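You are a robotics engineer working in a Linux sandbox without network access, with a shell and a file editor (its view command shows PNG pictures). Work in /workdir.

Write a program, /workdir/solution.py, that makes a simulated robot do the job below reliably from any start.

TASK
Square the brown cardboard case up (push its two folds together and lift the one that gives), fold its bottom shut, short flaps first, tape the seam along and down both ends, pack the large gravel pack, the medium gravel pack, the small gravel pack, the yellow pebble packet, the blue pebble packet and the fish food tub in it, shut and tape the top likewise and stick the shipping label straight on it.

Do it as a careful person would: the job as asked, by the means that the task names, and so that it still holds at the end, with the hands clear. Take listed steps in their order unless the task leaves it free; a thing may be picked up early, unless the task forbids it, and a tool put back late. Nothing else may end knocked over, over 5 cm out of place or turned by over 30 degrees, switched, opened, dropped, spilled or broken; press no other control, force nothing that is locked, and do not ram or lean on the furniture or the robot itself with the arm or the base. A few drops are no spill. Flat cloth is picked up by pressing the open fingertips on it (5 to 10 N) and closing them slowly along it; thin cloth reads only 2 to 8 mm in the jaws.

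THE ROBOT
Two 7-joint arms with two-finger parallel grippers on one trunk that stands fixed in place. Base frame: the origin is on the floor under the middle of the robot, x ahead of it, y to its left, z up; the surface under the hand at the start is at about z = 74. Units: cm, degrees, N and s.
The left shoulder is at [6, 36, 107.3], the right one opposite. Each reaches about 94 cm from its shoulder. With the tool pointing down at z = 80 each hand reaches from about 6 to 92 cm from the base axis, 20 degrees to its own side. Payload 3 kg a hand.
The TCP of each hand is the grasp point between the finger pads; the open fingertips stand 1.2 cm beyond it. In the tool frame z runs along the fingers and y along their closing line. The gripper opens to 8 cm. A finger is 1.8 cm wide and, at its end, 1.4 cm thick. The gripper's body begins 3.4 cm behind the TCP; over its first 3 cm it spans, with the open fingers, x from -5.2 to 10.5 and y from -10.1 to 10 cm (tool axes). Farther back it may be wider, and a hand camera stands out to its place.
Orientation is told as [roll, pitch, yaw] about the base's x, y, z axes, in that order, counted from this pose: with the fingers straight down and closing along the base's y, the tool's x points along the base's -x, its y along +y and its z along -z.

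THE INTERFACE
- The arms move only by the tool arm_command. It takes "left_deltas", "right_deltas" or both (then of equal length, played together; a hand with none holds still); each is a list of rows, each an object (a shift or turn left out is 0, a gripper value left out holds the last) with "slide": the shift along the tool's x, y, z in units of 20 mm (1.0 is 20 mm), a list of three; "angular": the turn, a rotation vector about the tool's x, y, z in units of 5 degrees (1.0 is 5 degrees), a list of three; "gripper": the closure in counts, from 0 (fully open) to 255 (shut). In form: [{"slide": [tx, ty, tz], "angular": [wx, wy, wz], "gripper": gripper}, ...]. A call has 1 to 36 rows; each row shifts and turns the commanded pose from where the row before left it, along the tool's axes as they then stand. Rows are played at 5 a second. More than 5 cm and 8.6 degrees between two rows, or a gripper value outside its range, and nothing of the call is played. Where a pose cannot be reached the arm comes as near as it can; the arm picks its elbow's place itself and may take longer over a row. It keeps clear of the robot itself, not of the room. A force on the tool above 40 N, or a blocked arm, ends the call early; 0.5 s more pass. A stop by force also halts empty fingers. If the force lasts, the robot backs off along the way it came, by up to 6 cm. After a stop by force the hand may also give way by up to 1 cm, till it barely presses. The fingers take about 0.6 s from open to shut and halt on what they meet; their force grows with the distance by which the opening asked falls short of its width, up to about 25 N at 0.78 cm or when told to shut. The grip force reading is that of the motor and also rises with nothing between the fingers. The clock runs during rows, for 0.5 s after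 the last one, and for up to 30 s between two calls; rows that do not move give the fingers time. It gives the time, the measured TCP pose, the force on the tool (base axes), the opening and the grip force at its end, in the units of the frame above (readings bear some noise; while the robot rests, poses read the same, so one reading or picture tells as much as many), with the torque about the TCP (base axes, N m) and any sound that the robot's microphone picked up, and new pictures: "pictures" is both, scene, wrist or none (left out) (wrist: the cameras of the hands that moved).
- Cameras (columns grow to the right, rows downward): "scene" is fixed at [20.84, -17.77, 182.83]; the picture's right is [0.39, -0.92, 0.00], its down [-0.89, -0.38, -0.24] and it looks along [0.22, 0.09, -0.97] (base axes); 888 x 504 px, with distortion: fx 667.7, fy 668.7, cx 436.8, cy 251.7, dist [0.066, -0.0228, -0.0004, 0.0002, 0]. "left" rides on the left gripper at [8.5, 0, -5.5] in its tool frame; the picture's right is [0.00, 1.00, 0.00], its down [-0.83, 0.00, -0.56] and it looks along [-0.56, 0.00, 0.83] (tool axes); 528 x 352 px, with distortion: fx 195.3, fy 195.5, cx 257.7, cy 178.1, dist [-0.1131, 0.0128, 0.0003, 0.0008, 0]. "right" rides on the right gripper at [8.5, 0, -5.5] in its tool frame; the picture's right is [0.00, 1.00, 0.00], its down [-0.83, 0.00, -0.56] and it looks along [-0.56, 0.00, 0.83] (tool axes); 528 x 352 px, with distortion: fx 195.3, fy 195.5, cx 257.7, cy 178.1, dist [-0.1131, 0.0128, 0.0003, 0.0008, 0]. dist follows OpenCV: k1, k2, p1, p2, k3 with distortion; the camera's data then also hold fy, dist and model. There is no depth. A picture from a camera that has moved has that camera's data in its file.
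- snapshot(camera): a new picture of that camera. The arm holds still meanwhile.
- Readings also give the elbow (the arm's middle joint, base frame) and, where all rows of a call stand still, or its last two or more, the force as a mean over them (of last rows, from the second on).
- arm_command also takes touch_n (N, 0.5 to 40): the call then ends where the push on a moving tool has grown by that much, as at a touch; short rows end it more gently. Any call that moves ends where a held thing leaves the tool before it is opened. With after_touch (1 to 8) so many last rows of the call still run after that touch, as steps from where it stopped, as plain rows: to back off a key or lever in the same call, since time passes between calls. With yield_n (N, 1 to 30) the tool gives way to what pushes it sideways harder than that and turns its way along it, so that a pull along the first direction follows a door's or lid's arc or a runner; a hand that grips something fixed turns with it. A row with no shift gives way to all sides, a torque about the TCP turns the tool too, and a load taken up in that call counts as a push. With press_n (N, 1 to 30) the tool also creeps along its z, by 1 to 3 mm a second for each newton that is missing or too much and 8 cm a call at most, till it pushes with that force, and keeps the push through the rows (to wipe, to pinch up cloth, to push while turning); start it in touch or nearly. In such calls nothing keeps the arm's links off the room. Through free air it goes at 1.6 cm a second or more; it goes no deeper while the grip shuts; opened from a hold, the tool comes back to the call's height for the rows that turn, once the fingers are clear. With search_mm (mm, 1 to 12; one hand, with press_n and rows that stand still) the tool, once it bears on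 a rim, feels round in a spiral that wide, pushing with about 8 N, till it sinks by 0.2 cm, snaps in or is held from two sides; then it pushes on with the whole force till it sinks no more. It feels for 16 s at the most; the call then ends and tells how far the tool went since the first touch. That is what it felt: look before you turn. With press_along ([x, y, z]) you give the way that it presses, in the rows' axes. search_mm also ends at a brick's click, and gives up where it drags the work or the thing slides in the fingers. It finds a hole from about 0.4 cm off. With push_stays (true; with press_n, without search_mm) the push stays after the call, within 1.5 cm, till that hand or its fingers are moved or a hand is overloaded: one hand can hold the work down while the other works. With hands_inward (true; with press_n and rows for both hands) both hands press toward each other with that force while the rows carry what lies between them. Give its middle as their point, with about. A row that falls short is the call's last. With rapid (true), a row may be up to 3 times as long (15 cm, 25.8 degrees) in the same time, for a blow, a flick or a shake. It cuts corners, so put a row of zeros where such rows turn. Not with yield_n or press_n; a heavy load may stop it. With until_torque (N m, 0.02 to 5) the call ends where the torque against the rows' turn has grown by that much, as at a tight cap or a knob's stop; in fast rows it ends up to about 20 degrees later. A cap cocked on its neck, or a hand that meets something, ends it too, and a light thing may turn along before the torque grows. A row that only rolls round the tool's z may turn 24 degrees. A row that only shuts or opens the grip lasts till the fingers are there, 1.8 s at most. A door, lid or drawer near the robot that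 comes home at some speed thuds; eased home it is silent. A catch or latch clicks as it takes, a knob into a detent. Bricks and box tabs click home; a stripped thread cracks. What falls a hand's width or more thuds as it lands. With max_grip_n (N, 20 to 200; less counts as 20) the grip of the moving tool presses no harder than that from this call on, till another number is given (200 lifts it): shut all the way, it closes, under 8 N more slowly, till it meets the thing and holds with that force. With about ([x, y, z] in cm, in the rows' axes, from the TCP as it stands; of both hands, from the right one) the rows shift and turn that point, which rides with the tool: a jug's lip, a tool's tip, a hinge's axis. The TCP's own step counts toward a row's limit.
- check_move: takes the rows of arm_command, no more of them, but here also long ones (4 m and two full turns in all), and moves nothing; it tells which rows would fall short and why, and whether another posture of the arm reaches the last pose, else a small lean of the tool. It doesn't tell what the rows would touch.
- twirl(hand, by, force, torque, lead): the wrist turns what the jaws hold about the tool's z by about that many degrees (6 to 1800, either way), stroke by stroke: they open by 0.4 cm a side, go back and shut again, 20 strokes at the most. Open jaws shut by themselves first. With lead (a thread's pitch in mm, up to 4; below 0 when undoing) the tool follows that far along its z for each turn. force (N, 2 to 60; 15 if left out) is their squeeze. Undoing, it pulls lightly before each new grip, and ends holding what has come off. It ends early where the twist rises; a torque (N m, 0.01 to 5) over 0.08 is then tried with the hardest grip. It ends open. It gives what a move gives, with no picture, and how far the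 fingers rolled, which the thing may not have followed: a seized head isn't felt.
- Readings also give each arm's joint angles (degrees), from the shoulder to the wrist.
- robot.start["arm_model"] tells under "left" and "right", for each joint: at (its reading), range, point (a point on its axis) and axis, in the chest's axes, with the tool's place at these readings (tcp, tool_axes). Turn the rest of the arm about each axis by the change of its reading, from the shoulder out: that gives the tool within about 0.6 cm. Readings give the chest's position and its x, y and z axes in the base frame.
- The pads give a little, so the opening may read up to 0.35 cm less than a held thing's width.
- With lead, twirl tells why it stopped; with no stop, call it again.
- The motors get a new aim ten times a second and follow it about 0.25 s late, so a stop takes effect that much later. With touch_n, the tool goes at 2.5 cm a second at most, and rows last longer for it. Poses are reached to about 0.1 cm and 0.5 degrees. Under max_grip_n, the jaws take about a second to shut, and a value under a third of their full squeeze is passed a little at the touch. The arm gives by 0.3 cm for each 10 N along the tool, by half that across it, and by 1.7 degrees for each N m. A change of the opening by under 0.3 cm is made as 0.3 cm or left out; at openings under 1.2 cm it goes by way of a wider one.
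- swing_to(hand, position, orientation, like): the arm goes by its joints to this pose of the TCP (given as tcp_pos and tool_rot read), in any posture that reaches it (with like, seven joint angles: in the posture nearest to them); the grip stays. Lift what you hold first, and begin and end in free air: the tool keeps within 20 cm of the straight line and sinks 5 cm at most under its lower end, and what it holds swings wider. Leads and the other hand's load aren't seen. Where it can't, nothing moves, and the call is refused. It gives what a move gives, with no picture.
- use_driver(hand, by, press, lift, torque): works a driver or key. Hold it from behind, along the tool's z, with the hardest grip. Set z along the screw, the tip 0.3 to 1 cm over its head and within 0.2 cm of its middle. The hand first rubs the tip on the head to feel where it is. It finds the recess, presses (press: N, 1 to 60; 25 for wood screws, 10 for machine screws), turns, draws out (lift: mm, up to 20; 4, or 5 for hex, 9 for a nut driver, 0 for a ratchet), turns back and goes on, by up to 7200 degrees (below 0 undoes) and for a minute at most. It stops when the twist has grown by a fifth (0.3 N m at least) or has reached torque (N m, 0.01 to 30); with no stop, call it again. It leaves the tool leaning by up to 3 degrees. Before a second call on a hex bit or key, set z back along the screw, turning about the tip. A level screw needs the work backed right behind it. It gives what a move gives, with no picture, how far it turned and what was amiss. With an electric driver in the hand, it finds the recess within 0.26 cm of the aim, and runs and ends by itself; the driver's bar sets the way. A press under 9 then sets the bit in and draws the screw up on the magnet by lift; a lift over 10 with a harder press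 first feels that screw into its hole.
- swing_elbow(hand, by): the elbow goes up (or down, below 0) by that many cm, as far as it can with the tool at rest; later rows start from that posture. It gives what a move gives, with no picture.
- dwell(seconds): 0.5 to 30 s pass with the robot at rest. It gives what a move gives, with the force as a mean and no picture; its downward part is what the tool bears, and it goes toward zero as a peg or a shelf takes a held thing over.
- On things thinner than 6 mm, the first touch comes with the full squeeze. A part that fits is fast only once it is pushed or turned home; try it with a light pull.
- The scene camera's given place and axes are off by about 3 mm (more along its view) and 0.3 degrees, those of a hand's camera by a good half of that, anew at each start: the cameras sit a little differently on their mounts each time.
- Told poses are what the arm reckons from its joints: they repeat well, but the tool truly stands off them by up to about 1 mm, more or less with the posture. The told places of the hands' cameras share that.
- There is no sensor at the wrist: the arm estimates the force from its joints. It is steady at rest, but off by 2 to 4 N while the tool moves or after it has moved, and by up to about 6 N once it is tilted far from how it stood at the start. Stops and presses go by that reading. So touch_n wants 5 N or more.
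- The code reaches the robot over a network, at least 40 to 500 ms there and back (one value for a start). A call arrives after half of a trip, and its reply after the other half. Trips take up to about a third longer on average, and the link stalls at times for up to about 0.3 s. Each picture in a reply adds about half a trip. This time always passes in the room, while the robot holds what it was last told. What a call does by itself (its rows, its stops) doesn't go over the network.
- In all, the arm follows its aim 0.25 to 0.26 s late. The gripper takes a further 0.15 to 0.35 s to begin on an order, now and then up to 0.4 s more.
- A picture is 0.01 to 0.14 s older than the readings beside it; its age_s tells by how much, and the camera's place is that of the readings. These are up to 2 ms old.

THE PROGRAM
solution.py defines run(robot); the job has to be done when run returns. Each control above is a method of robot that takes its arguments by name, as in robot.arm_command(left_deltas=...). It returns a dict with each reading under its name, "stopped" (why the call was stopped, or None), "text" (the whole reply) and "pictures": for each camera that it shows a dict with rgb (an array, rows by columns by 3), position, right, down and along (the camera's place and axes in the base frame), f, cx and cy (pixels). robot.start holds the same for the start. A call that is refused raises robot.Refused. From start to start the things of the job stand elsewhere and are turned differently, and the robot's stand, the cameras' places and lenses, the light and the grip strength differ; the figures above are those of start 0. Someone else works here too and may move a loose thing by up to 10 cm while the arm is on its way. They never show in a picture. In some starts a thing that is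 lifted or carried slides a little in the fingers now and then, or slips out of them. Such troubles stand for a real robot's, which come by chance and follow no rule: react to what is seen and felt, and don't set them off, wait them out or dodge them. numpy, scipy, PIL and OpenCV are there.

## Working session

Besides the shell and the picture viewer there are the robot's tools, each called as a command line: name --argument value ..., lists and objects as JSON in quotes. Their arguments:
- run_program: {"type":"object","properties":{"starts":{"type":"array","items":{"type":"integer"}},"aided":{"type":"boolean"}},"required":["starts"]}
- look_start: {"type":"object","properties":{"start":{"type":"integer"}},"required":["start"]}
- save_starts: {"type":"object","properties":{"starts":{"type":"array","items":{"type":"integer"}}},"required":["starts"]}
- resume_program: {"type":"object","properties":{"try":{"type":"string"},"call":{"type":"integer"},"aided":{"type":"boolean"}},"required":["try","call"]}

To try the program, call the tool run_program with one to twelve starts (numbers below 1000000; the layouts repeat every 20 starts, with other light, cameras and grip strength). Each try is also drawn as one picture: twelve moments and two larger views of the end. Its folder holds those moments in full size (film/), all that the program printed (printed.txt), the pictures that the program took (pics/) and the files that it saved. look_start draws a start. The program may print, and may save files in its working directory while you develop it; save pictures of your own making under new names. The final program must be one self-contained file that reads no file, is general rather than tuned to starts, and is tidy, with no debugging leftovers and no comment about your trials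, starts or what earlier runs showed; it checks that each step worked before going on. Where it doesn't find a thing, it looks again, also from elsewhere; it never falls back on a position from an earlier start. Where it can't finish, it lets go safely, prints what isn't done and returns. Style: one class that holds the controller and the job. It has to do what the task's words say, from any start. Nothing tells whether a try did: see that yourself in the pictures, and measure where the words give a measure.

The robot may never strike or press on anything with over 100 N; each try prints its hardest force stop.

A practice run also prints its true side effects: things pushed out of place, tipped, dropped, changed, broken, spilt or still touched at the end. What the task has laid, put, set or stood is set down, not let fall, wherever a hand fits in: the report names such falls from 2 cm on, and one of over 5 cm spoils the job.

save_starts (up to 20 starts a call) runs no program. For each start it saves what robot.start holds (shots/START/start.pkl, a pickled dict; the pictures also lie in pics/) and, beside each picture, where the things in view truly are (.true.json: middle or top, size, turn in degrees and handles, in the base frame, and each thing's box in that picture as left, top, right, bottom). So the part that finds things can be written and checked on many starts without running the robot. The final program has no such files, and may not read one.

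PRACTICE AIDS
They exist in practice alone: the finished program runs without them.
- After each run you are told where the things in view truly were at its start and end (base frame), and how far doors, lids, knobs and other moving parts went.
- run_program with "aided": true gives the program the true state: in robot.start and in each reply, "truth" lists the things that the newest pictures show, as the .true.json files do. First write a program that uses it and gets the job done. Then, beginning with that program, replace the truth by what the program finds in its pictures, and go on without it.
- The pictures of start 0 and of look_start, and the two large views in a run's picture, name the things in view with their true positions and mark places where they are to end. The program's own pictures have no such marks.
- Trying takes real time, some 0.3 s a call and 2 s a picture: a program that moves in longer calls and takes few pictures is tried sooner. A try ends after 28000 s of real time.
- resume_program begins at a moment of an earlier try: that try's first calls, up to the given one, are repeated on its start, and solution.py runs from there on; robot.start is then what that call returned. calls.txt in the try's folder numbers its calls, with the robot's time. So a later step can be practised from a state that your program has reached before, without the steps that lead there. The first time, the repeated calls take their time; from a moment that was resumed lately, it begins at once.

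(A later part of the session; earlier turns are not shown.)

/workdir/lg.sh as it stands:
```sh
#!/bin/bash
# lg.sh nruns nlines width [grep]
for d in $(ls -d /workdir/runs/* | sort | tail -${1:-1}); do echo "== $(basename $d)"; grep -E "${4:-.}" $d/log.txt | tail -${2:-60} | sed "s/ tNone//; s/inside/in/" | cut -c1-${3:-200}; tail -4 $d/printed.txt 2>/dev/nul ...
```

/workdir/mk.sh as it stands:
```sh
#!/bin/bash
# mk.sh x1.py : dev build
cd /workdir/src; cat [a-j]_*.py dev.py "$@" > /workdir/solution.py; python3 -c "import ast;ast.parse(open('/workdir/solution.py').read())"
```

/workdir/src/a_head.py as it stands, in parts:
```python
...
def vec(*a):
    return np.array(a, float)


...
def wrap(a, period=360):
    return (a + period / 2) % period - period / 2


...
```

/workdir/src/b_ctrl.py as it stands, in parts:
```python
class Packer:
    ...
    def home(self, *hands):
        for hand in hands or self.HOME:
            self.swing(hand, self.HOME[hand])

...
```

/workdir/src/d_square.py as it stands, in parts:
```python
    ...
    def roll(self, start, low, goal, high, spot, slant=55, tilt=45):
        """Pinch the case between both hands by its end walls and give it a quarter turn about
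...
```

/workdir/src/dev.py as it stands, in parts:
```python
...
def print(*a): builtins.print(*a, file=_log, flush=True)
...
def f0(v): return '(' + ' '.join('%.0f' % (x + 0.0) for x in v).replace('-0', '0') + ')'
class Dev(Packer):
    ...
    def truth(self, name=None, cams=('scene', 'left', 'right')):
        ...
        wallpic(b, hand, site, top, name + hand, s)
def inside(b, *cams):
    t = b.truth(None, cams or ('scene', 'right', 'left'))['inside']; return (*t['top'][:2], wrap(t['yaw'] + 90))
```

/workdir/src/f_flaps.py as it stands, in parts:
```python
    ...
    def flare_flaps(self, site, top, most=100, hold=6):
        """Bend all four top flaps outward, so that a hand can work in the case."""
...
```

resume_program --try "058_start6" --call 124 --aided true

```text
start 6: the program ran to its end; ended at 330 s after 24 calls; force stops 0; side effects: none; picture: runs/059_start6/film.png
truly, at the start (base frame, cm): brown cardboard case middle [64.0, -10.0, 74.1], turned -90.0 degrees; large gravel pack middle [63.3, 14.9, 76.3], turned 2.0 degrees; brown cardboard case inside top [59.5, -10.0, 82.3], turned -90.0 degrees; medium gravel pack middle [62.7, 23.2, 76.0], turned 5.0 degrees; small gravel pack middle [62.0, 31.4, 75.8], turned 8.0 degrees; yellow pebble packet middle [52.6, 14.1, 75.7], turned 6.0 degrees; blue pebble packet middle [52.0, 22.3, 75.7], turned 1.0 degrees; fish food tub middle [51.4, 30.6, 76.3], turned 4.0 degrees; shipping label middle [81.5, -45.0, 81.5], turned -90.0 degrees; brown cardboard case back bottom flap middle [55.0, -26.0, 75.0], turned to 0.0 degrees (shut 90.0, open 0.0); brown cardboard case back wall middle [64.0, -26.0, 75.0], turned to 178.0 degrees (shut 90.0, open 0.0); brown cardboard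 case front bottom flap middle [55.0, -10.0, 74.1], turned to 0.0 degrees (shut 90.0, open 0.0); order tray middle [58.2, 22.8, 74.6], turned 4.0 degrees; brown cardboard case back top flap middle [73.1, -26.0, 75.0], turned to 0.0 degrees (shut 90.0, open 0.0); brown cardboard case left bottom flap middle [55.3, -6.0, 74.8], turned to 0.0 degrees (shut 90.0, open 0.0); brown cardboard case left wall middle [64.0, -6.0, 74.8], turned to 2.0 degrees (shut 90.0, open 0.0)
truly, at the end (base frame, cm): brown cardboard case middle [52.8, -20.9, 90.5], turned -90.0 degrees; large gravel pack middle [63.3, 14.9, 76.3], turned 2.0 degrees; medium gravel pack middle [62.7, 23.2, 76.0], turned 5.0 degrees; small gravel pack middle [62.0, 31.4, 75.8], turned 8.0 degrees; yellow pebble packet middle [52.6, 14.1, 75.7], turned 6.0 degrees; blue pebble packet middle [52.0, 22.3, 75.7], turned 1.0 degrees; fish food tub middle [51.4, 30.6, 76.3], turned 4.0 degrees; shipping label middle [81.5, -45.0, 81.5], turned -90.0 degrees; brown cardboard case right wall middle [52.8, -33.2, 82.3], turned to 88.9 degrees (shut 90.0, open 0.0); brown cardboard case left wall middle [52.8, -8.9, 82.3], turned to 88.9 degrees (shut 90.0, open 0.0); brown cardboard case right top flap middle [44.1, -33.2, 82.3], turned to -0.0 degrees (shut 90.0, open 0.0); brown cardboard case left top flap middle [44.1, -8.9, 82.3], turned to 0.0 degrees (shut 90.0, open 0.0); brown cardboard case front top flap middle [43.8, -20.9, 90.4], turned to 0.8 degrees (shut 90.0, open 0.0); brown cardboard case front bottom flap middle [57.8, -20.9, 86.4], turned to 90.3 degrees (shut 90.0, open 0.0); blue tape gun middle [64.0, -56.9, 76.9], turned 9.0 degrees; brown cardboard case back wall middle [52.8, -21.2,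 74.1], turned to 91.1 degrees (shut 90.0, open 0.0)
truly, parts that move: brown cardboard case back bottom flap turns from 90 (shut) to 0 (open) degrees: 0 at the start, 0 to 90.3 on the way, 90.2 at the end; brown cardboard case back wall turns from 90 (shut) to 0 (open) degrees: 178 at the start, 46.8 to 178 on the way, 91.1 at the end; brown cardboard case front bottom flap turns from 90 (shut) to 0 (open) degrees: 0 at the start, 0 to 90.4 on the way, 90.3 at the end; brown cardboard case back top flap turns from 90 (shut) to 0 (open) degrees: 0 at the start, 0 to 2.1 on the way, 0 at the end; brown cardboard case left bottom flap turns from 90 (shut) to 0 (open) degrees: 0 at the start, 0 to 147.3 on the way, 91 at the end; brown cardboard case left wall turns from 90 (shut) to 0 (open) degrees: 2 at the start, 2 to 133.2 on the way, 88.9 at the end; brown cardboard case left top flap turns from 90 (shut) to 0 (open) degrees: 0 at the start, 0 to 0 on the way, 0 at the end; brown cardboard case front top flap turns from 90 (shut) to 0 (open) degrees: 0 at the start, 0 to 4.1 on the way, 0.8 at the end
```

```bash
cd /workdir; ./lg.sh 1 60 170 | sed 's/bB=90 fB=90//; s/lB=9. //; s/lW=.. //; s/rB=9. //'
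```

```text
== 059_start6
home:192 L(53.1 -0.4 116.0) F(0 0 1)  rW=89 in(53.5 -19.8 91.5) y-87 
home:192 L(36.0 22.0 116.0) F(1 -1 -1)  fT=1 rW=89 in(53.5 -19.8 91.5) y-87 
home:192 R(52.5 -40.6 116.0) F(0 -2 0)  rW=89 in(53.5 -19.8 91.5) y-87 
home:192 R(36.0 -50.0 116.1) F(3 -1 0)  in(53.5 -19.8 91.5) y-87 
  truth None t=309  in(53.5 -19.8 91.5) y-87
  truth None t=309  in(53.5 -19.8 91.5) y-87
roll:289 L(49.0 -4.8 87.7) F(-2 -2 -3) R(50.6 -35.2 87.8) F(-1 -1 1) fB=90 in(53.5 -19.8 91.5) y-87 
roll:290 L(49.1 -6.0 87.8) F(-1 1 -1) R(50.5 -34.0 87.8) F(0 -1 0) fB=90 in(53.5 -19.8 91.5) y-88 touch
roll:294 L(49.1 -6.1 87.8) F(-2 10 3) R(50.5 -34.0 87.8) F(0 -10 3) fB=90 in(53.5 -19.8 91.5) y-87 
roll:296 L(49.1 -7.0 91.4) F(-2 10 -2) R(49.1 -34.9 91.6) F(0 -10 1) fB=90 in(52.8 -20.9 95.2) y-90 
roll:297 L(53.6 -7.1 94.6) F(-2 8 -3) R(53.6 -35.0 94.6) F(-1 -8 2) fB=90 in(57.4 -21.0 91.0) y-90 
roll:298 L(53.7 -7.1 86.7) F(-2 10 -2) R(53.6 -34.9 86.8) F(1 -9 1)  
roll:299 L(53.7 -7.2 86.0) F(-3 10 3) R(53.6 -35.0 86.0) F(0 -10 3)  
roll:300 L(53.5 -6.3 86.1) F(-3 -2 -1) R(53.5 -35.7 86.0) F(-1 2 1)  
roll:301 L(53.4 -0.9 102.1) F(-3 -1 -2) R(53.5 -41.0 102.1) F(0 3 1) fB=90 fT=1 
(22 19 -1 112 68 78 11) (7 25 -34 105 46 115 -14)
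  truth None t=329  fT=1 rB=91
Traceback (most recent call last):
  File "solution.py", line 484, in run
    try: main(b)
         ~~~~^^^
  File "solution.py", line 520, in main
    c = in(b); print(c)
  File "solution.py", line 513, in in
    t = b.truth(None, cams or ('scene', 'right', 'left'))['in']; return (*t['top'][:2], wrap(t['yaw'] + 90))
        ~~~~~~~~~~~~~~~~~~~~~~~~~~~~~~~~~~~~~~~~~~~~~~~~~^^^^^^^^^^
KeyError: 'in'
```

```bash
cd /workdir/src; python3 - <<'E'
s=open('dev.py').read()
a=s.index("def inside(")
s=s[:a]+'''def inside(b, *cams):
    T = b.truth(None, cams or ('scene', 'right', 'left'))
    if 'lW' in T and 'rW' in T:
        l, r = vec(*T['lW']['centre']), vec(*T['rW']['centre']); d = l - r
        return (*((l + r) / 2)[:2], math.degrees(math.atan2(-d[0], d[1])))
    t = T['inside']; return (*t['top'][:2], wrap(t['yaw'] + 90))
'''
open('dev.py','w').write(s)
E
cat > x6.py <<'E'
def main(b):
    b.show = ('case',)
    T = b.truth(None); l = T['label']['centre']; edge = l[0] - 37.7
    work = (min(52.8, max(46, edge + 19)), -21 if edge > 30 else -27.5, 0)
    c = inside(b); print(c)
    b.roll(c, 8.3, work, 5.15, (-3.5, 5.2), slant=48)
    print(f0(b.reply['left_joint angles']), f0(b.reply['right_joint angles']))
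    site = inside(b); print(site)
    b.flare_flaps(site, 10.3)
    b.home(); b.truth('f')
E
cd ..; ./mk.sh x6.py; sed -i 's/; s\/inside\/in\///' lg.sh; tail -4 runs/059_start6/calls.txt
```

```text
145 329.4 s arm_command
146 329.5 s snapshot
147 329.6 s snapshot
148 329.8 s snapshot
```

resume_program --try "059_start6" --call 148 --aided true

```text
start 6: the program ran to its end; ended at 412 s after 45 calls; force stops 0; side effects: none; picture: runs/060_start6/film.png
truly, at the start (base frame, cm): brown cardboard case middle [64.0, -10.0, 74.1], turned -90.0 degrees; large gravel pack middle [63.3, 14.9, 76.3], turned 2.0 degrees; brown cardboard case inside top [59.5, -10.0, 82.3], turned -90.0 degrees; medium gravel pack middle [62.7, 23.2, 76.0], turned 5.0 degrees; small gravel pack middle [62.0, 31.4, 75.8], turned 8.0 degrees; yellow pebble packet middle [52.6, 14.1, 75.7], turned 6.0 degrees; blue pebble packet middle [52.0, 22.3, 75.7], turned 1.0 degrees; fish food tub middle [51.4, 30.6, 76.3], turned 4.0 degrees; shipping label middle [81.5, -45.0, 81.5], turned -90.0 degrees; brown cardboard case back bottom flap middle [55.0, -26.0, 75.0], turned to 0.0 degrees (shut 90.0, open 0.0); brown cardboard case back wall middle [64.0, -26.0, 75.0], turned to 178.0 degrees (shut 90.0, open 0.0); brown cardboard case front bottom flap middle [55.0, -10.0, 74.1], turned to 0.0 degrees (shut 90.0, open 0.0); order tray middle [58.2, 22.8, 74.6], turned 4.0 degrees; brown cardboard case back top flap middle [73.1, -26.0, 75.0], turned to 0.0 degrees (shut 90.0, open 0.0); brown cardboard case left bottom flap middle [55.3, -6.0, 74.8], turned to 0.0 degrees (shut 90.0, open 0.0); brown cardboard case left wall middle [64.0, -6.0, 74.8], turned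 to 2.0 degrees (shut 90.0, open 0.0)
truly, at the end (base frame, cm): brown cardboard case middle [60.9, -20.9, 79.1], turned -90.0 degrees; large gravel pack middle [63.3, 14.9, 76.3], turned 2.0 degrees; brown cardboard case inside top [52.8, -20.9, 74.7], turned -90.0 degrees; medium gravel pack middle [62.7, 23.2, 76.0], turned 5.0 degrees; small gravel pack middle [62.0, 31.4, 75.8], turned 8.0 degrees; yellow pebble packet middle [52.6, 14.1, 75.7], turned 6.0 degrees; blue pebble packet middle [52.0, 22.3, 75.7], turned 1.0 degrees; fish food tub middle [51.4, 30.6, 76.3], turned 4.0 degrees; shipping label middle [81.5, -45.0, 81.5], turned -90.0 degrees; brown cardboard case right top flap middle [52.9, -36.7, 85.9], turned to -58.4 degrees (shut 90.0, open 0.0); brown cardboard case back top flap middle [41.2, -21.2, 86.3], turned to -57.6 degrees (shut 90.0, open 0.0); brown cardboard case right wall middle [52.8, -33.2, 79.1], turned to 88.9 degrees (shut 90.0, open 0.0); brown cardboard case left top flap middle [52.7, -5.5, 86.0], turned to -56.6 degrees (shut 90.0, open 0.0)
truly, parts that move: brown cardboard case back bottom flap turns from 90 (shut) to 0 (open) degrees: 0 at the start, 0 to 90.2 on the way, 90.1 at the end; brown cardboard case back wall turns from 90 (shut) to 0 (open) degrees: 178 at the start, 91.1 to 178 on the way, 91.1 at the end; brown cardboard case front bottom flap turns from 90 (shut) to 0 (open) degrees: 0 at the start, 0 to 90.4 on the way, 90.3 at the end; brown cardboard case back top flap turns from 90 (shut) to 0 (open) degrees: 0 at the start, -99 to 0.4 on the way, -57.6 at the end; brown cardboard case left bottom flap turns from 90 (shut) to 0 (open) degrees: 0 at the start, 0 to 91.2 on the way, 90.1 at the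 end; brown cardboard case left wall turns from 90 (shut) to 0 (open) degrees: 2 at the start, 2 to 88.9 on the way, 88.9 at the end; brown cardboard case right wall turns from 90 (shut) to 0 (open) degrees: 88.9 at the start, 88.9 to 88.9 on the way, 88.9 at the end; brown cardboard case right bottom flap turns from 90 (shut) to 0 (open) degrees: 92.4 at the start, 90 to 92.4 on the way, 90 at the end
```

```bash
cd /workdir; cat > lg.sh <<'E'
#!/bin/bash
# lg.sh nruns nlines width [grep]
for d in $(ls -d /workdir/runs/* | sort | tail -${1:-1}); do echo "== $(basename $d)"; grep -E "${4:-.}" $d/log.txt | tail -${2:-60} | sed -E "s/ tNone//; s/[bflr]B=(8[89]|9[0-4]) //g; s/[lrb]W=(8[7-9]|9[0-3]) //g; s/[bflr]T=-?[12] //g" | cut -c1-${3:-200}; tail -4 $d/printed.txt 2>/dev/null | cut -c1-200; done
E
./lg.sh 1 60 170
```

```text
== 060_start6
  truth None t=330 case(52.8 -20.9 90.5) y-90 t180
  truth None t=330 case(52.8 -20.9 90.5) y-90 t180
(np.float64(52.8), np.float64(-21.05), -0.0)
roll:289 L(49.5 -5.8 87.5) F(-1 -1 -1) R(49.3 -36.3 87.4) F(0 0 2) case(52.8 -20.9 90.5) y-90 t180 
roll:290 L(49.4 -7.0 87.5) F(-1 1 0) R(49.4 -35.1 87.5) F(1 -3 0) case(52.8 -21.0 90.5) y-90 t180 touch
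roll:294 L(49.5 -7.1 87.5) F(-2 11 3) R(49.4 -35.0 87.5) F(2 -14 2) case(52.8 -21.0 90.5) y-90 t180 
roll:296 L(49.5 -7.0 95.8) F(-3 11 -3) R(49.4 -35.0 95.9) F(1 -12 1) case(52.9 -20.9 98.8) y-90 t180 
roll:297 L(58.1 -7.1 94.1) F(-1 9 -2) R(57.9 -35.0 94.1) F(0 -8 0) case(61.1 -20.9 90.8) y-90 t91 
roll:298 L(58.2 -7.1 83.2) F(-2 11 0) R(57.9 -35.0 83.0) F(0 -9 1) case(61.2 -20.9 79.8) y-90 t91 
roll:299 L(58.1 -7.1 82.4) F(-2 13 6) R(58.0 -34.9 82.6) F(-1 -9 11) case(61.1 -20.9 79.1) y-90 t90 
roll:300 L(57.8 -6.3 82.5) F(-1 -3 -1) R(57.9 -35.6 82.3) F(1 3 0) case(61.0 -20.9 79.1) y-90 t90 
roll:301 L(57.9 -1.0 98.5) F(-2 -1 -2) R(58.0 -41.0 98.3) F(0 2 1) case(61.0 -20.9 79.1) y-90 t90 
(14 30 8 99 57 79 15) (5 35 -31 93 45 115 -13)
  truth None t=351 case(61.0 -20.9 79.1) y-90 t90
(np.float64(52.8), np.float64(-21.05), -0.0)
flare_fla:359 L(52.8 -6.7 90.3) F(1 -1 1) R(52.9 -35.5 90.2) F(2 1 1) case(61.0 -20.9 79.1) y-90 t90 
flare_fla:361 L(52.8 -2.3 89.6) F(-2 -5 3) R(52.9 -39.9 89.4) F(2 4 3) lT=-26 rT=-27 case(60.9 -21.0 79.1) y-90 t90 
flare_fla:361 L(52.9 -0.5 85.9) F(-2 0 4) R(52.9 -41.7 85.7) F(0 1 5) lT=-71 rT=-73 case(60.9 -21.0 79.1) y-90 t90 
flare_fla:361 L(52.9 -0.6 83.9) F(1 0 3) R(52.9 -41.5 83.7) F(2 -2 3) lT=-97 rT=-100 case(60.9 -21.0 79.1) y-90 t90 
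flare_fla:363 L(52.8 -2.2 87.8) F(1 1 0) R(52.9 -39.8 87.7) F(2 0 -1) lT=-57 rT=-58 case(60.9 -20.9 79.1) y-90 t90 
flare_fla:364 L(52.8 -2.2 97.8) F(0 1 -1) R(52.9 -39.8 97.7) F(2 0 -1) lT=-57 rT=-58 case(60.9 -20.9 79.1) y-90 t90 
reach_acr:322 L(46.8 4.9 103.5) F(0 0 0) lT=-57 rT=-58 case(60.9 -20.9 79.1) y-90 t90 
reach_acr:323 R(53.0 -39.9 115.9) F(1 0 1) lT=-57 rT=-58 case(60.9 -20.9 79.1) y-90 t90 
reach_acr:323 R(58.8 -37.0 99.6) F(1 1 0) lT=-57 rT=-58 case(60.9 -20.9 79.1) y-90 t90 
flare_fla:359 L(46.7 -17.1 91.5) F(1 -1 1) R(58.8 -24.9 91.6) F(0 1 0) lT=-57 rT=-58 case(60.9 -20.9 79.1) y-90 t90 
flare_fla:361 L(42.6 -17.1 90.8) F(4 -1 3) R(63.0 -24.9 90.7) F(-6 0 2) bT=-26 fT=-27 lT=-57 rT=-58 case(60.9 -20.9 79.1) y-90 t90 
flare_fla:361 L(40.9 -17.2 87.1) F(-1 -2 7) R(64.6 -24.9 87.1) F(3 0 4) bT=-71 fT=-71 case(60.9 -20.9 79.1) y-90 t90 
flare_fla:361 L(41.0 -17.2 85.1) F(-4 1 9) R(64.5 -25.0 85.2) F(7 -1 8) bT=-97 fT=-96 case(61.0 -20.9 79.1) y-90 t90 
flare_fla:363 L(42.5 -17.1 89.1) F(0 -2 -1) R(63.0 -25.0 89.1) F(1 1 0) bT=-58 fT=-57 lT=-57 rT=-58 case(60.9 -20.9 79.1) y-90 t90 
flare_fla:364 L(42.6 -17.1 99.1) F(0 -1 0) R(63.0 -25.0 99.1) F(2 0 -1) bT=-58 fT=-57 lT=-57 rT=-58 case(60.9 -20.9 79.1) y-90 t90 
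home:192 L(42.5 -17.1 116.0) F(-2 0 -2) bT=-58 fT=-57 lT=-57 rT=-58 case(60.9 -20.9 79.1) y-90 t90 
home:192 L(36.0 22.0 116.1) F(1 0 -1) bT=-58 fT=-57 lT=-57 rT=-58 case(60.9 -20.9 79.1) y-90 t90 
home:192 R(63.2 -25.1 116.1) F(1 0 0) bT=-58 fT=-57 lT=-57 rT=-58 case(60.9 -20.9 79.1) y-90 t90 
home:192 R(36.0 -50.0 116.0) F(1 0 1) bT=-58 lT=-57 rT=-58 case(60.9 -20.9 79.1) y-90 t90 
  truth f t=412 bT=-58 lT=-57 rT=-58 case(60.9 -20.9 79.1) y-90 t90
```

```bash
cd /workdir && ls && wc -l src/*.py && cat mk.sh lg.sh && cat src/a_head.py src/b_ctrl.py
```

```text
crop.py
dbg.py
e1.py
e10.py
e11.py
e12.py
e13.py
e14.py
e2.py
e3.py
e4.py
e5.py
e6.py
e7.py
e8.py
e9.py
gdbg.py
geo.py
gt.py
gun.py
kin.py
lg.sh
lib0.py
mk.sh
pics
runs
shots
show.py
solution.py
src
start0
steps.py
tmp
tools_mont.py
   85 src/a_head.py
  111 src/b_ctrl.py
  106 src/d_square.py
   87 src/dev.py
   62 src/f_flaps.py
   66 src/g_tape.py
   32 src/x1.py
   16 src/x2.py
   14 src/x3.py
    3 src/x4.py
   27 src/x5.py
   10 src/x6.py
  619 total
#!/bin/bash
# mk.sh x1.py : dev build
cd /workdir/src; cat [a-j]_*.py dev.py "$@" > /workdir/solution.py; python3 -c "import ast;ast.parse(open('/workdir/solution.py').read())"
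#!/bin/bash
# lg.sh nruns nlines width [grep]
for d in $(ls -d /workdir/runs/* | sort | tail -${1:-1}); do echo "== $(basename $d)"; grep -E "${4:-.}" $d/log.txt | tail -${2:-60} | sed -E "s/ tNone//; s/[bflr]B=(8[89]|9[0-4]) //g; s/[lrb]W=(8[7-9]|9[0-3]) //g; s/[bflr]T=-?[12] //g" | cut -c1-${3:-200}; tail -4 $d/printed.txt 2>/dev/null | cut -c1-200; done
"""Make up a cardboard case, pack it, tape it and label it with a two-armed robot.

Units are cm, degrees, N and s. A pose is a pair (position, rotation matrix of the tool).
A site is (x, y, yaw): a frame that lies on the table top.
"""
import math

import cv2
import numpy as np
from scipy.optimize import least_squares
from scipy.spatial.transform import Rotation

TABLE = 74.0
DOWN = np.diag([-1.0, 1.0, -1.0])   # the tool with its fingers straight down
SIDES = (('left', 1), ('right', -1))
OPEN, SHUT = 0, 255
TIP = 1.2                           # the fingertips' distance beyond the TCP
HALF_LENGTH, HALF_WIDTH = 12.3, 8.3  # the made-up case, outside


class Trouble(Exception):
    """A step of the job did not work."""


def vec(*a):
    return np.array(a, float)


def unit(v):
    return np.asarray(v, float) / np.linalg.norm(v)


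def sin(a):
    return math.sin(math.radians(a))


def cos(a):
    return math.cos(math.radians(a))


def tan(a):
    return math.tan(math.radians(a))


def rx(a):
    return np.array([[1, 0, 0], [0, cos(a), -sin(a)], [0, sin(a), cos(a)]])


def ry(a):
    return np.array([[cos(a), 0, sin(a)], [0, 1, 0], [-sin(a), 0, cos(a)]])


def rz(a):
    return np.array([[cos(a), -sin(a), 0], [sin(a), cos(a), 0], [0, 0, 1]])


def ramp(t, a, b):
    return min(1.0, max(0.0, (t - a) / (b - a)))


def wrap(a, period=360):
    return (a + period / 2) % period - period / 2


def angle_between(a, b):
    return math.degrees(Rotation.from_matrix(a.T @ b).magnitude())


def world(site, p):
    """A point given in a site's frame, in the base frame."""
    return vec(site[0], site[1], TABLE) + rz(site[2]) @ np.asarray(p, float)


def local(site, p):
    return rz(-site[2]) @ (np.asarray(p, float) - vec(site[0], site[1], TABLE))


def tool_at(site, p, rot, point=(0, 0, 0)):
    """The pose that puts a point of the tool at p, with p and rot given in a site's frame."""
    return world(site, np.asarray(p, float) - rot @ np.asarray(point, float)), rz(site[2]) @ rot


def moved(pose, *shift):
    return pose[0] + vec(*shift), pose[1]


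class Packer:
    HOME = {'left': (vec(36, 22, 116), DOWN), 'right': (vec(36, -50, 116), DOWN)}
    ALOFT = 116
    EASY = [0, -15, 0, 135, 0, 60, 0]   # a posture far from all joint limits

    def __init__(self, robot):
        self.robot = robot
        self.reply = robot.start
        self.aim = {}
        self.adopt('left', 'right')

    # ---- controller ----

    def pose(self, hand):
        turn = Rotation.from_euler('xyz', self.reply[hand + '_tool_rot'], degrees=True).as_matrix()
        return vec(*self.reply[hand + '_tcp_pos']), turn @ DOWN

    def force(self, hand):
        return vec(*self.reply[hand + '_contact_force'])

    def width(self, hand):
        return self.reply[hand + '_width']

    def squeeze(self):
        """How hard the hands push toward each other."""
        return np.linalg.norm(self.force('left')[:2] - self.force('right')[:2]) / 2

    def adopt(self, *hands):
        """Take the measured pose as the commanded one, as the robot does after a stop."""
        for hand in hands:
            self.aim[hand] = self.pose(hand)

    def rows(self, ways, step, turn, grips):
        """Cut the hands' ways into equal numbers of rows."""
        rows = {hand: [] for hand in ways}
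        for poses in zip(*ways.values()):
            legs = dict(zip(ways, poses))
            n = max(max(1, math.ceil(np.linalg.norm(p - self.aim[hand][0]) / step),
                        math.ceil(angle_between(self.aim[hand][1], rot) / turn))
                    for hand, (p, rot) in legs.items())
            for hand, (p, rot) in legs.items():
                p0, now = self.aim[hand]
                spin = Rotation.from_matrix(now.T @ rot).as_rotvec() / n
                for _ in range(n):
                    row = {'slide': (now.T @ (p - p0) / n / 2).tolist(),
                           'angular': (np.degrees(spin) / 5).tolist()}
                    if grips.get(hand) is not None:
                        row['gripper'] = int(grips[hand])
                    rows[hand].append(row)
                    now = now @ Rotation.from_rotvec(spin).as_matrix()
                self.aim[hand] = (np.array(p, float), now)
        return rows

    def move(self, ways, step=4.0, turn=8.0, grips=None, **options):
        """Lead the hands through lists of poses. Tells whether a touch ended the move."""
        rows = self.rows(ways, step, turn, grips or {})
        count = len(next(iter(rows.values())))
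        for i in range(0, count, 36):
            self.reply = self.robot.arm_command(
                **{hand + '_deltas': r[i:i + 36] for hand, r in rows.items()}, **options)
            why = self.reply['stopped']
            if why:
                if 'touch_n' in options and 'as was asked' in why:
                    self.adopt(*ways)
                    return True
                self.adopt(*(('left', 'right') if 'limit' in why else ways))
                raise Trouble(why.split(';')[0])
        for hand in ways:
            (p, rot), (p1, rot1) = self.pose(hand), self.aim[hand]
            if 'press_n' in options or 'yield_n' in options:
                self.adopt(hand)
            elif np.linalg.norm(p - p1) > 1 + 0.05 * np.linalg.norm(self.force(hand)) or angle_between(rot, rot1) > 6:
                self.adopt(hand)
                raise Trouble('the %s hand fell short of its aim' % hand)
        return False

    def go(self, hand, *poses, grip=None, **options):
        return self.move({hand: list(poses)}, grips={hand: grip}, **options)

    def both(self, *pairs, grip=None, **options):
        """Lead both hands through pairs of poses (left, right)."""
        return self.move({'left': [p[0] for p in pairs], 'right': [p[1] for p in pairs]},
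                         grips={'left': grip, 'right': grip}, **options)

    def shift(self, hand, *by, **options):
        return self.go(hand, moved(self.aim[hand], *by), **options)

    def grip(self, hand, closure, **options):
        self.reply = self.robot.arm_command(**{hand + '_deltas': [{'gripper': int(closure)}] * 3}, **options)
        return self.width(hand)

    def swing(self, hand, pose, like=None):
        """Take up a posture high above the work, then come straight down to the pose."""
        if self.aim[hand][0][2] < self.ALOFT - 1:
            self.shift(hand, 0, 0, self.ALOFT - self.aim[hand][0][2])
        angles = Rotation.from_matrix(pose[1] @ DOWN.T).as_euler('xyz', degrees=True)
        self.reply = self.robot.swing_to(hand=hand, position=[pose[0][0], pose[0][1], max(pose[0][2], self.ALOFT)],
                                         orientation=angles.tolist(), like=[float(q) for q in like or self.EASY])
        self.adopt(hand)
        if self.reply['stopped']:
            raise Trouble(self.reply['stopped'].split(';')[0])
        self.go(hand, pose)

    def home(self, *hands):
        for hand in hands or self.HOME:
            self.swing(hand, self.HOME[hand])

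    def wait(self, seconds):
        self.reply = self.robot.dwell(seconds=seconds)
```

```bash
cd /workdir && cat src/d_square.py src/f_flaps.py src/g_tape.py
```

```text
    # ---- squaring the case ----

    def drag_flat(self, fold, by):
        """Slide the flat case to its right with the left fingertips."""
        def tips(y, z):
            return tool_at(fold, (0, y, z + TIP), rz(-90) @ DOWN)

        self.go('left', tips(-12, 12), tips(-12, 2.2), grip=OPEN)
        if not self.go('left', tips(-12, -0.3), touch_n=6, step=0.3):
            raise Trouble('the flat case was not felt')
        z = local(fold, self.aim['left'][0])[2] - TIP - 0.25
        self.go('left', tips(-12, z), tips(-12 - by, z), step=0.6)
        self.go('left', tips(-12 - by, z + 1), tips(-12 - by, 12), step=2)

    def square_up(self, fold, goal, hold=16):
        """Push the folds together and lift the right one, while the hands slide the case from
        fold to goal (both are sites of the left fold's middle). Then bend the walls past square,
        so that they spring back to square."""
        def vee(site, y, z, lean=8.0):
            return tool_at(site, (0, y, z), rx(lean) @ DOWN, (0, -4, TIP))

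        def stop(site, y, z=0.2, lean=0.0):
            return tool_at(site, (0, y, z), rx(-lean) @ rz(-90) @ DOWN, (-0.9, 0, TIP))

        def pinch(left, right, z):
            return stop(fold, left), vee(fold, right, z)

        self.both((stop(fold, 0.7, 12), vee(fold, -41.2, 12)), (stop(fold, 0.7, 5), vee(fold, -41.2, 5)), grip=OPEN)
        if self.both(pinch(0.7, -41.2, 0.32), step=0.5, touch_n=12):
            raise Trouble('the fingers did not get down beside the folds')
        if not self.go('right', vee(fold, -36.5, 0.32), touch_n=8, step=0.3):
            raise Trouble('the folds of the case were not felt')
        left = 0.1
        right = local(fold, self.aim['right'][0] + self.aim['right'][1] @ vec(0, -4, TIP))[1] + 0.4
        self.both(pinch(left, right, 0.32), pinch(left, right, 3), step=0.4)
        for _ in range(12):
            if self.squeeze() > 25:
                break
            left, right = left - 0.2, right + 0.1
            self.both(pinch(left, right, 3), step=0.1)
        preload = right - (left - 24 - 16 * cos(11))

        def site(t):
            rise = min(1.0, (cos(11) - cos(t)) / (cos(11) - cos(70)))
            early = ramp(t, 14, 42)
            x, y = world(fold, (0, left, 0))[:2]
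            return x + (goal[0] - x) * early, y + (goal[1] - y) * rise, fold[2] + (goal[2] - fold[2]) * early

        def at_foot(where, t):
            lean = 22 * ramp(t, 42, 70)
            return stop(where, 0, 0.2 + 0.25 * ramp(t, 25, 45) + 1.8 * sin(lean), lean)

        def on_wall(t, off=0.0):
            z = 3 + 0.7 * ramp(t, 45, 90)
            return stop(goal, off - (z - 0.5) / tan(t), z + off, 39 * ramp(t, 45, 90))

        def lifter(t, press=0.0, where=goal):
            lean = 8 + 7 * ramp(t, 15, 40)
            depth = 0.55 + (8 * sin(lean) - 0.8) * ramp(t, 10, 40)
            y = -24 - 16 * cos(t) + preload * (1 - ramp(t, 11, 34)) - 0.15 * ramp(t, 60, 80)
            y += depth * (tan(lean) * ramp(t, 11, 20) if t < 90 - lean else cos(t) / sin(t))
            return vee(where, y, 0.3 + 16 * sin(t) - depth - press, lean)

        for angles in ((14, 17, 20), (23, 26, 29, 32, 35, 38, 42), (46, 50, 55, 60), (65, 70)):
            self.both(*[(at_foot(site(t), t), lifter(t, 0, site(t))) for t in angles], step=0.5, turn=2)
        self.wait(2)
        # Let the walls back down and set the left fingers higher, where they can follow the wall.
        self.both(*[(at_foot(goal, t), lifter(t)) for t in (65, 60, 55, 50, 45, 40)], step=0.7, turn=3)
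        self.go('left', stop(goal, 0.8, 1.5), stop(goal, 0.5, 4), on_wall(40, 0.7), on_wall(40), step=0.7)
        for angles in ((45, 50, 55, 60), (65, 70, 75), (80, 85, 89)):
            self.both(*[(on_wall(t), lifter(t)) for t in angles], step=0.5, turn=2)
        # The right hand now presses the case to the table, so that the left one can leave.
        self.go('right', lifter(90, 0.7), step=0.2)
        self.go('left', moved(on_wall(89), 0, 0.6, 0), step=0.15)
        self.go('left', moved(on_wall(89), 0, 3, 0.5), stop(goal, 7, 9, 39), stop(goal, 16, 24), step=2)
        for angles in ((95, 100), (105, 110, 115, 120), (125, 129, 133)):
            self.go('right', *[lifter(t, 0.8 - 0.75 * ramp(t, 92, 112)) for t in angles], step=0.7)
        self.wait(hold)
        self.go('right', *[lifter(t, -0.4) for t in (125, 120, 115, 110, 105, 100, 95, 90, 85)], step=0.7)
        self.go('right', moved(self.aim['right'], 0, -1, 1.5), moved(self.aim['right'], 0, -3, 8), step=1.5)

    # ---- turning the case over ----

    def roll(self, start, low, goal, high, spot, slant=55, tilt=45):
        """Pinch the case between both hands by its end walls and give it a quarter turn about
        its length, top away from the robot. low and high are the heights of the walls' middle
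        before and after, and spot is where the fingers bear, (x, z) from that middle."""
        def hands(site, height, turned, gap):
            middle = vec(0, 0, height) + ry(turned) @ vec(spot[0], 0, spot[1])
            return [tool_at(site, middle + vec(0, s * (HALF_LENGTH + gap), 0),
                            ry(turned - tilt) @ rx(-s * slant) @ DOWN, (0, -1.3 * s, TIP)) for _, s in SIDES]

        self.both(hands(start, low + 14, 0, 5), hands(start, low + 2, 0, 2.5), hands(start, low, 0, 1.2), grip=SHUT)
        if not self.both(hands(start, low, 0, -1.5), touch_n=6, step=0.2):
            raise Trouble('the ends of the case were not felt')
        (left, _), (right, _) = hands(start, low, 0, 0)
        gap = (np.linalg.norm(self.aim['left'][0] - self.aim['right'][0]) - np.linalg.norm(left - right)) / 2 - 0.6
        self.both(hands(start, low, 0, gap), step=0.2)
        aloft = 16.8
        self.both(hands(start, low + 2, 0, gap), hands(start, aloft, 0, gap), hands(goal, aloft, 0, gap), step=1.5, turn=4)
        self.both(*[hands(goal, aloft, a, gap) for a in range(6, 91, 6)])
        self.both(hands(goal, high + 0.7, 90, gap), step=1.5)
        self.both(hands(goal, high - 0.2, 90, gap), step=0.3)
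        self.both(hands(goal, high, 90, 0.7), step=0.3)
        self.both(hands(goal, high + 2, 90, 2), hands(goal, high + 16, 90, 6), step=3)

    # ---- folding the flaps ----

    def fold_short_flaps(self, site, top, most=155, hold=20):
        """Bend both short flaps far into the case, so that they spring back to about level."""
        def hands(angle, reach, away=0.0):
            return [tool_at(site, (0, s * (12 - reach * sin(angle) + 0.15 * cos(angle) + away),
                                   top - 0.45 + reach * cos(angle) + 0.15 * sin(angle)),
                            rx(-s * 15) @ DOWN, (0, -s * (5.4 - 1.4 * ramp(angle, 80, 100)), TIP))
                    for _, s in SIDES]

        self.both(hands(0, 14, 3), hands(0, 5.5, 2.5), grip=OPEN)
        for angles in (range(0, 61, 10), (70, 80, 90), (100, 110, 120, 130), (138, (138 + most) / 2, most)):
            self.both(*[hands(a, 5.5 - 2 * ramp(a, 20, 90)) for a in angles], step=0.7)
        self.wait(hold)
        self.both(*[hands(a, 3.5) for a in (130, 110, 90, 70)], step=0.7)
        self.both([moved(self.aim[hand], 0, 3 * s, 12) for hand, s in SIDES], step=2)

    def reach_across(self, poses):
        """Get ready for the left hand at the near flap and the right at the far one, elbow out of the way."""
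        self.go('left', moved(poses[0], 0, 22, 4), grip=OPEN)
        self.swing('right', moved(poses[1], 0, -12, 0), [-62, 60, 100, 98, -53, 102, -140])

    def fold_long_flaps(self, site, top, hold=8):
        """Lay both long flaps down, the near one with the left hand and the far one with the right."""
        def hands(angle, reach, away=0.0):
            lean = 10 + 25 * ramp(angle, 0, 60)
            return [tool_at(site, (-s * (8.15 - reach * sin(angle) + 0.15 * cos(angle) + away), 4 * s,
                                   top - 0.15 + reach * cos(angle) + 0.15 * sin(angle)),
                            ry(-s * lean) @ rz(90 - 90 * s) @ DOWN, (1.8 * ramp(angle, 50, 60) - 0.9, 0, TIP))
                    for _, s in SIDES]

        self.reach_across(hands(0, 16, 3))
        self.both(hands(0, 16, 3), hands(0, 6, 2), grip=OPEN)
        for angles in ((0, 10, 20), (30, 40, 50, 60), (70, 80, 85, 90, 93)):
            self.both(*[hands(a, 6 - 1.5 * ramp(a, 20, 90)) for a in angles], step=0.7)
        self.wait(hold)
        self.both(*[hands(a, 4.5) for a in (75, 60, 45, 30)], step=0.7)
        self.both([moved(self.aim[hand], -2.5 * s, 0, 8) for hand, s in SIDES], step=2)


    def flare_flaps(self, site, top, most=100, hold=6):
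        """Bend all four top flaps outward, so that a hand can work in the case."""
        def short(angle, reach, back=0.0):
            return [tool_at(site, (0, s * (11.85 + reach * sin(angle) - back),
                                   top - 0.45 + reach * cos(angle) + 0.15 * sin(angle)),
                            rx(-s * 10) @ DOWN, (0, -s * 4, TIP)) for _, s in SIDES]

        def long(angle, reach, back=0.0):
            return [tool_at(site, (-s * (8 + reach * sin(angle) - back), 4 * s,
                                   top - 0.15 + reach * cos(angle) + 0.15 * sin(angle)),
                            ry(-s * (20 - 20 * ramp(angle, 20, 70))) @ rz(90 - 90 * s) @ DOWN, (0.9, 0, TIP))
                    for _, s in SIDES]

        for hands in (short, long):
            if hands is long:
                self.reach_across(hands(0, 14, 1.5))
            self.both(hands(0, 14, 1.5), hands(0, 6, 1.5), grip=OPEN, step=2)
            for angles in ((0, 15, 30), (45, 60, 75), (90, most)):
                self.both(*[hands(a, 6 - 1.5 * ramp(a, 20, 90)) for a in angles], step=0.7)
            self.wait(hold)
            self.both(*[hands(a, 4.5) for a in (85, 70, 55, 40)], step=0.7)
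            self.both([moved(self.aim[hand], 0, 0, 10) for hand, _ in SIDES], step=2)

    # ---- taping ----

    @staticmethod
    def on_handle(gun, back=0.0):
        """The grasp of the lying tape gun, slanted so that the handle's end bears on the hand."""
        return tool_at(gun, (-3.2, -1.7, 2.9), ry(-21) @ DOWN, (0, 0, back))

    def take_gun(self, gun):
        self.swing('right', moved(self.on_handle(gun, 12), 0, 0, 14), [-35, 0, 0, 125, 0, 55, -45])
        self.go('right', self.on_handle(gun, 12), self.on_handle(gun, 4), grip=OPEN)
        if self.go('right', self.on_handle(gun), step=0.5, touch_n=12):
            raise Trouble('the fingers met the tape gun too early')
        if not 1.7 < self.grip('right', SHUT) < 2.7:
            raise Trouble('the tape gun is not in the fingers')
        self.go('right', moved(self.on_handle(gun), 0, 0, 3), step=0.7)
        self.go('right', moved(self.on_handle(gun), 0, 0, 30), step=2)

    def return_gun(self, gun):
        self.go('right', moved(self.on_handle(gun), 0, 0, 30), moved(self.on_handle(gun), 0, 0, 5), step=2, turn=5)
        self.go('right', moved(self.on_handle(gun), 0, 0, -0.3), step=0.4, touch_n=7)
        self.grip('right', OPEN)
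        self.go('right', self.on_handle(gun, 6), step=1.5)
        self.go('right', moved(self.on_handle(gun, 12), 0, 0, 14))

    def tape_seam(self, site, top):
        """Tack the long flaps together, then run a strip up one end, along the seam and down the other."""
        def roller(y, z, slope):
            gun = np.column_stack([(0, cos(slope), -sin(slope)), (0, sin(slope), cos(slope)), (1, 0, 0)])
            return tool_at(site, vec(0, y, top + z + 0.25) + gun @ vec(-17.3, 3.35, 0), gun @ ry(-21) @ DOWN)

        def on_seam(z):
            return tool_at(site, (0, 8, top + z), rx(-20) @ rz(-90) @ DOWN, (0.9, 0, TIP))

        def on_edge(z):
            return tool_at(site, (-6.3, 8, top + z), rz(-30) @ ry(-55) @ DOWN, (0.9, 0, TIP))

        def corner(side, angle, radius, slope):
            return roller(side * (HALF_LENGTH - 0.3 + radius * cos(angle)), radius * sin(angle) - 0.3, slope)

        self.swing('left', on_seam(14), [-45, 15, 0, 100, 0, 60, 45])
        self.go('left', on_seam(7), grip=OPEN)
        self.go('left', on_seam(0.1), step=0.7)
        self.go('left', on_seam(-0.5), step=0.2)
        self.go('right', roller(-16, 6, 55), step=3, turn=6)
        self.go('right', roller(-2, 6, 55), roller(-2, 2.5, 55), step=2)
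        self.go('right', roller(-2, 0.7, 55), step=0.3)
        self.go('right', roller(-6, 0.7, 55), step=0.5)
        self.go('right', roller(-6, 11, 55), step=1)
        self.go('right', roller(-14, 7, 55), step=2)
        self.go('left', on_seam(8), on_edge(8), on_edge(1), step=2, grip=SHUT)
        self.go('left', on_edge(-0.9), step=0.2)
        end = HALF_LENGTH
        self.go('right', roller(10, 6, 70), roller(15, 2, 82), roller(15, -4.6, 82), step=2, turn=5)
        self.go('right', roller(end, -4.6, 82), step=1)
        self.go('right', roller(end, -3, 79), step=0.4, turn=2)
        self.go('right', roller(end, -1, 68), step=0.4, turn=2)
        self.go('right', corner(1, 0, 0.7, 62), corner(1, 30, 1.0, 58), corner(1, 60, 1.0, 55), corner(1, 90, 0.9, 55), step=0.3, turn=3)
        for y in (8, 0, -8, -12):
            self.go('right', roller(y, 0.7, 50), step=1)
        self.go('right', roller(-end - 1, 1, 40), roller(-end - 2, 0, 25), roller(-end - 2, -1, 12), step=0.7, turn=5)
        self.go('right', roller(-end - 0.8, -1, 12), step=0.3)
        for z in (-2.5, -4, -5):
            self.go('right', roller(-end - 0.8, z, 12), step=0.4)
        self.go('right', roller(-end - 3, -5, 20), roller(-17, 3, 45), roller(-17, 8, 55), step=1)
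        self.go('left', on_edge(10), step=2)
```

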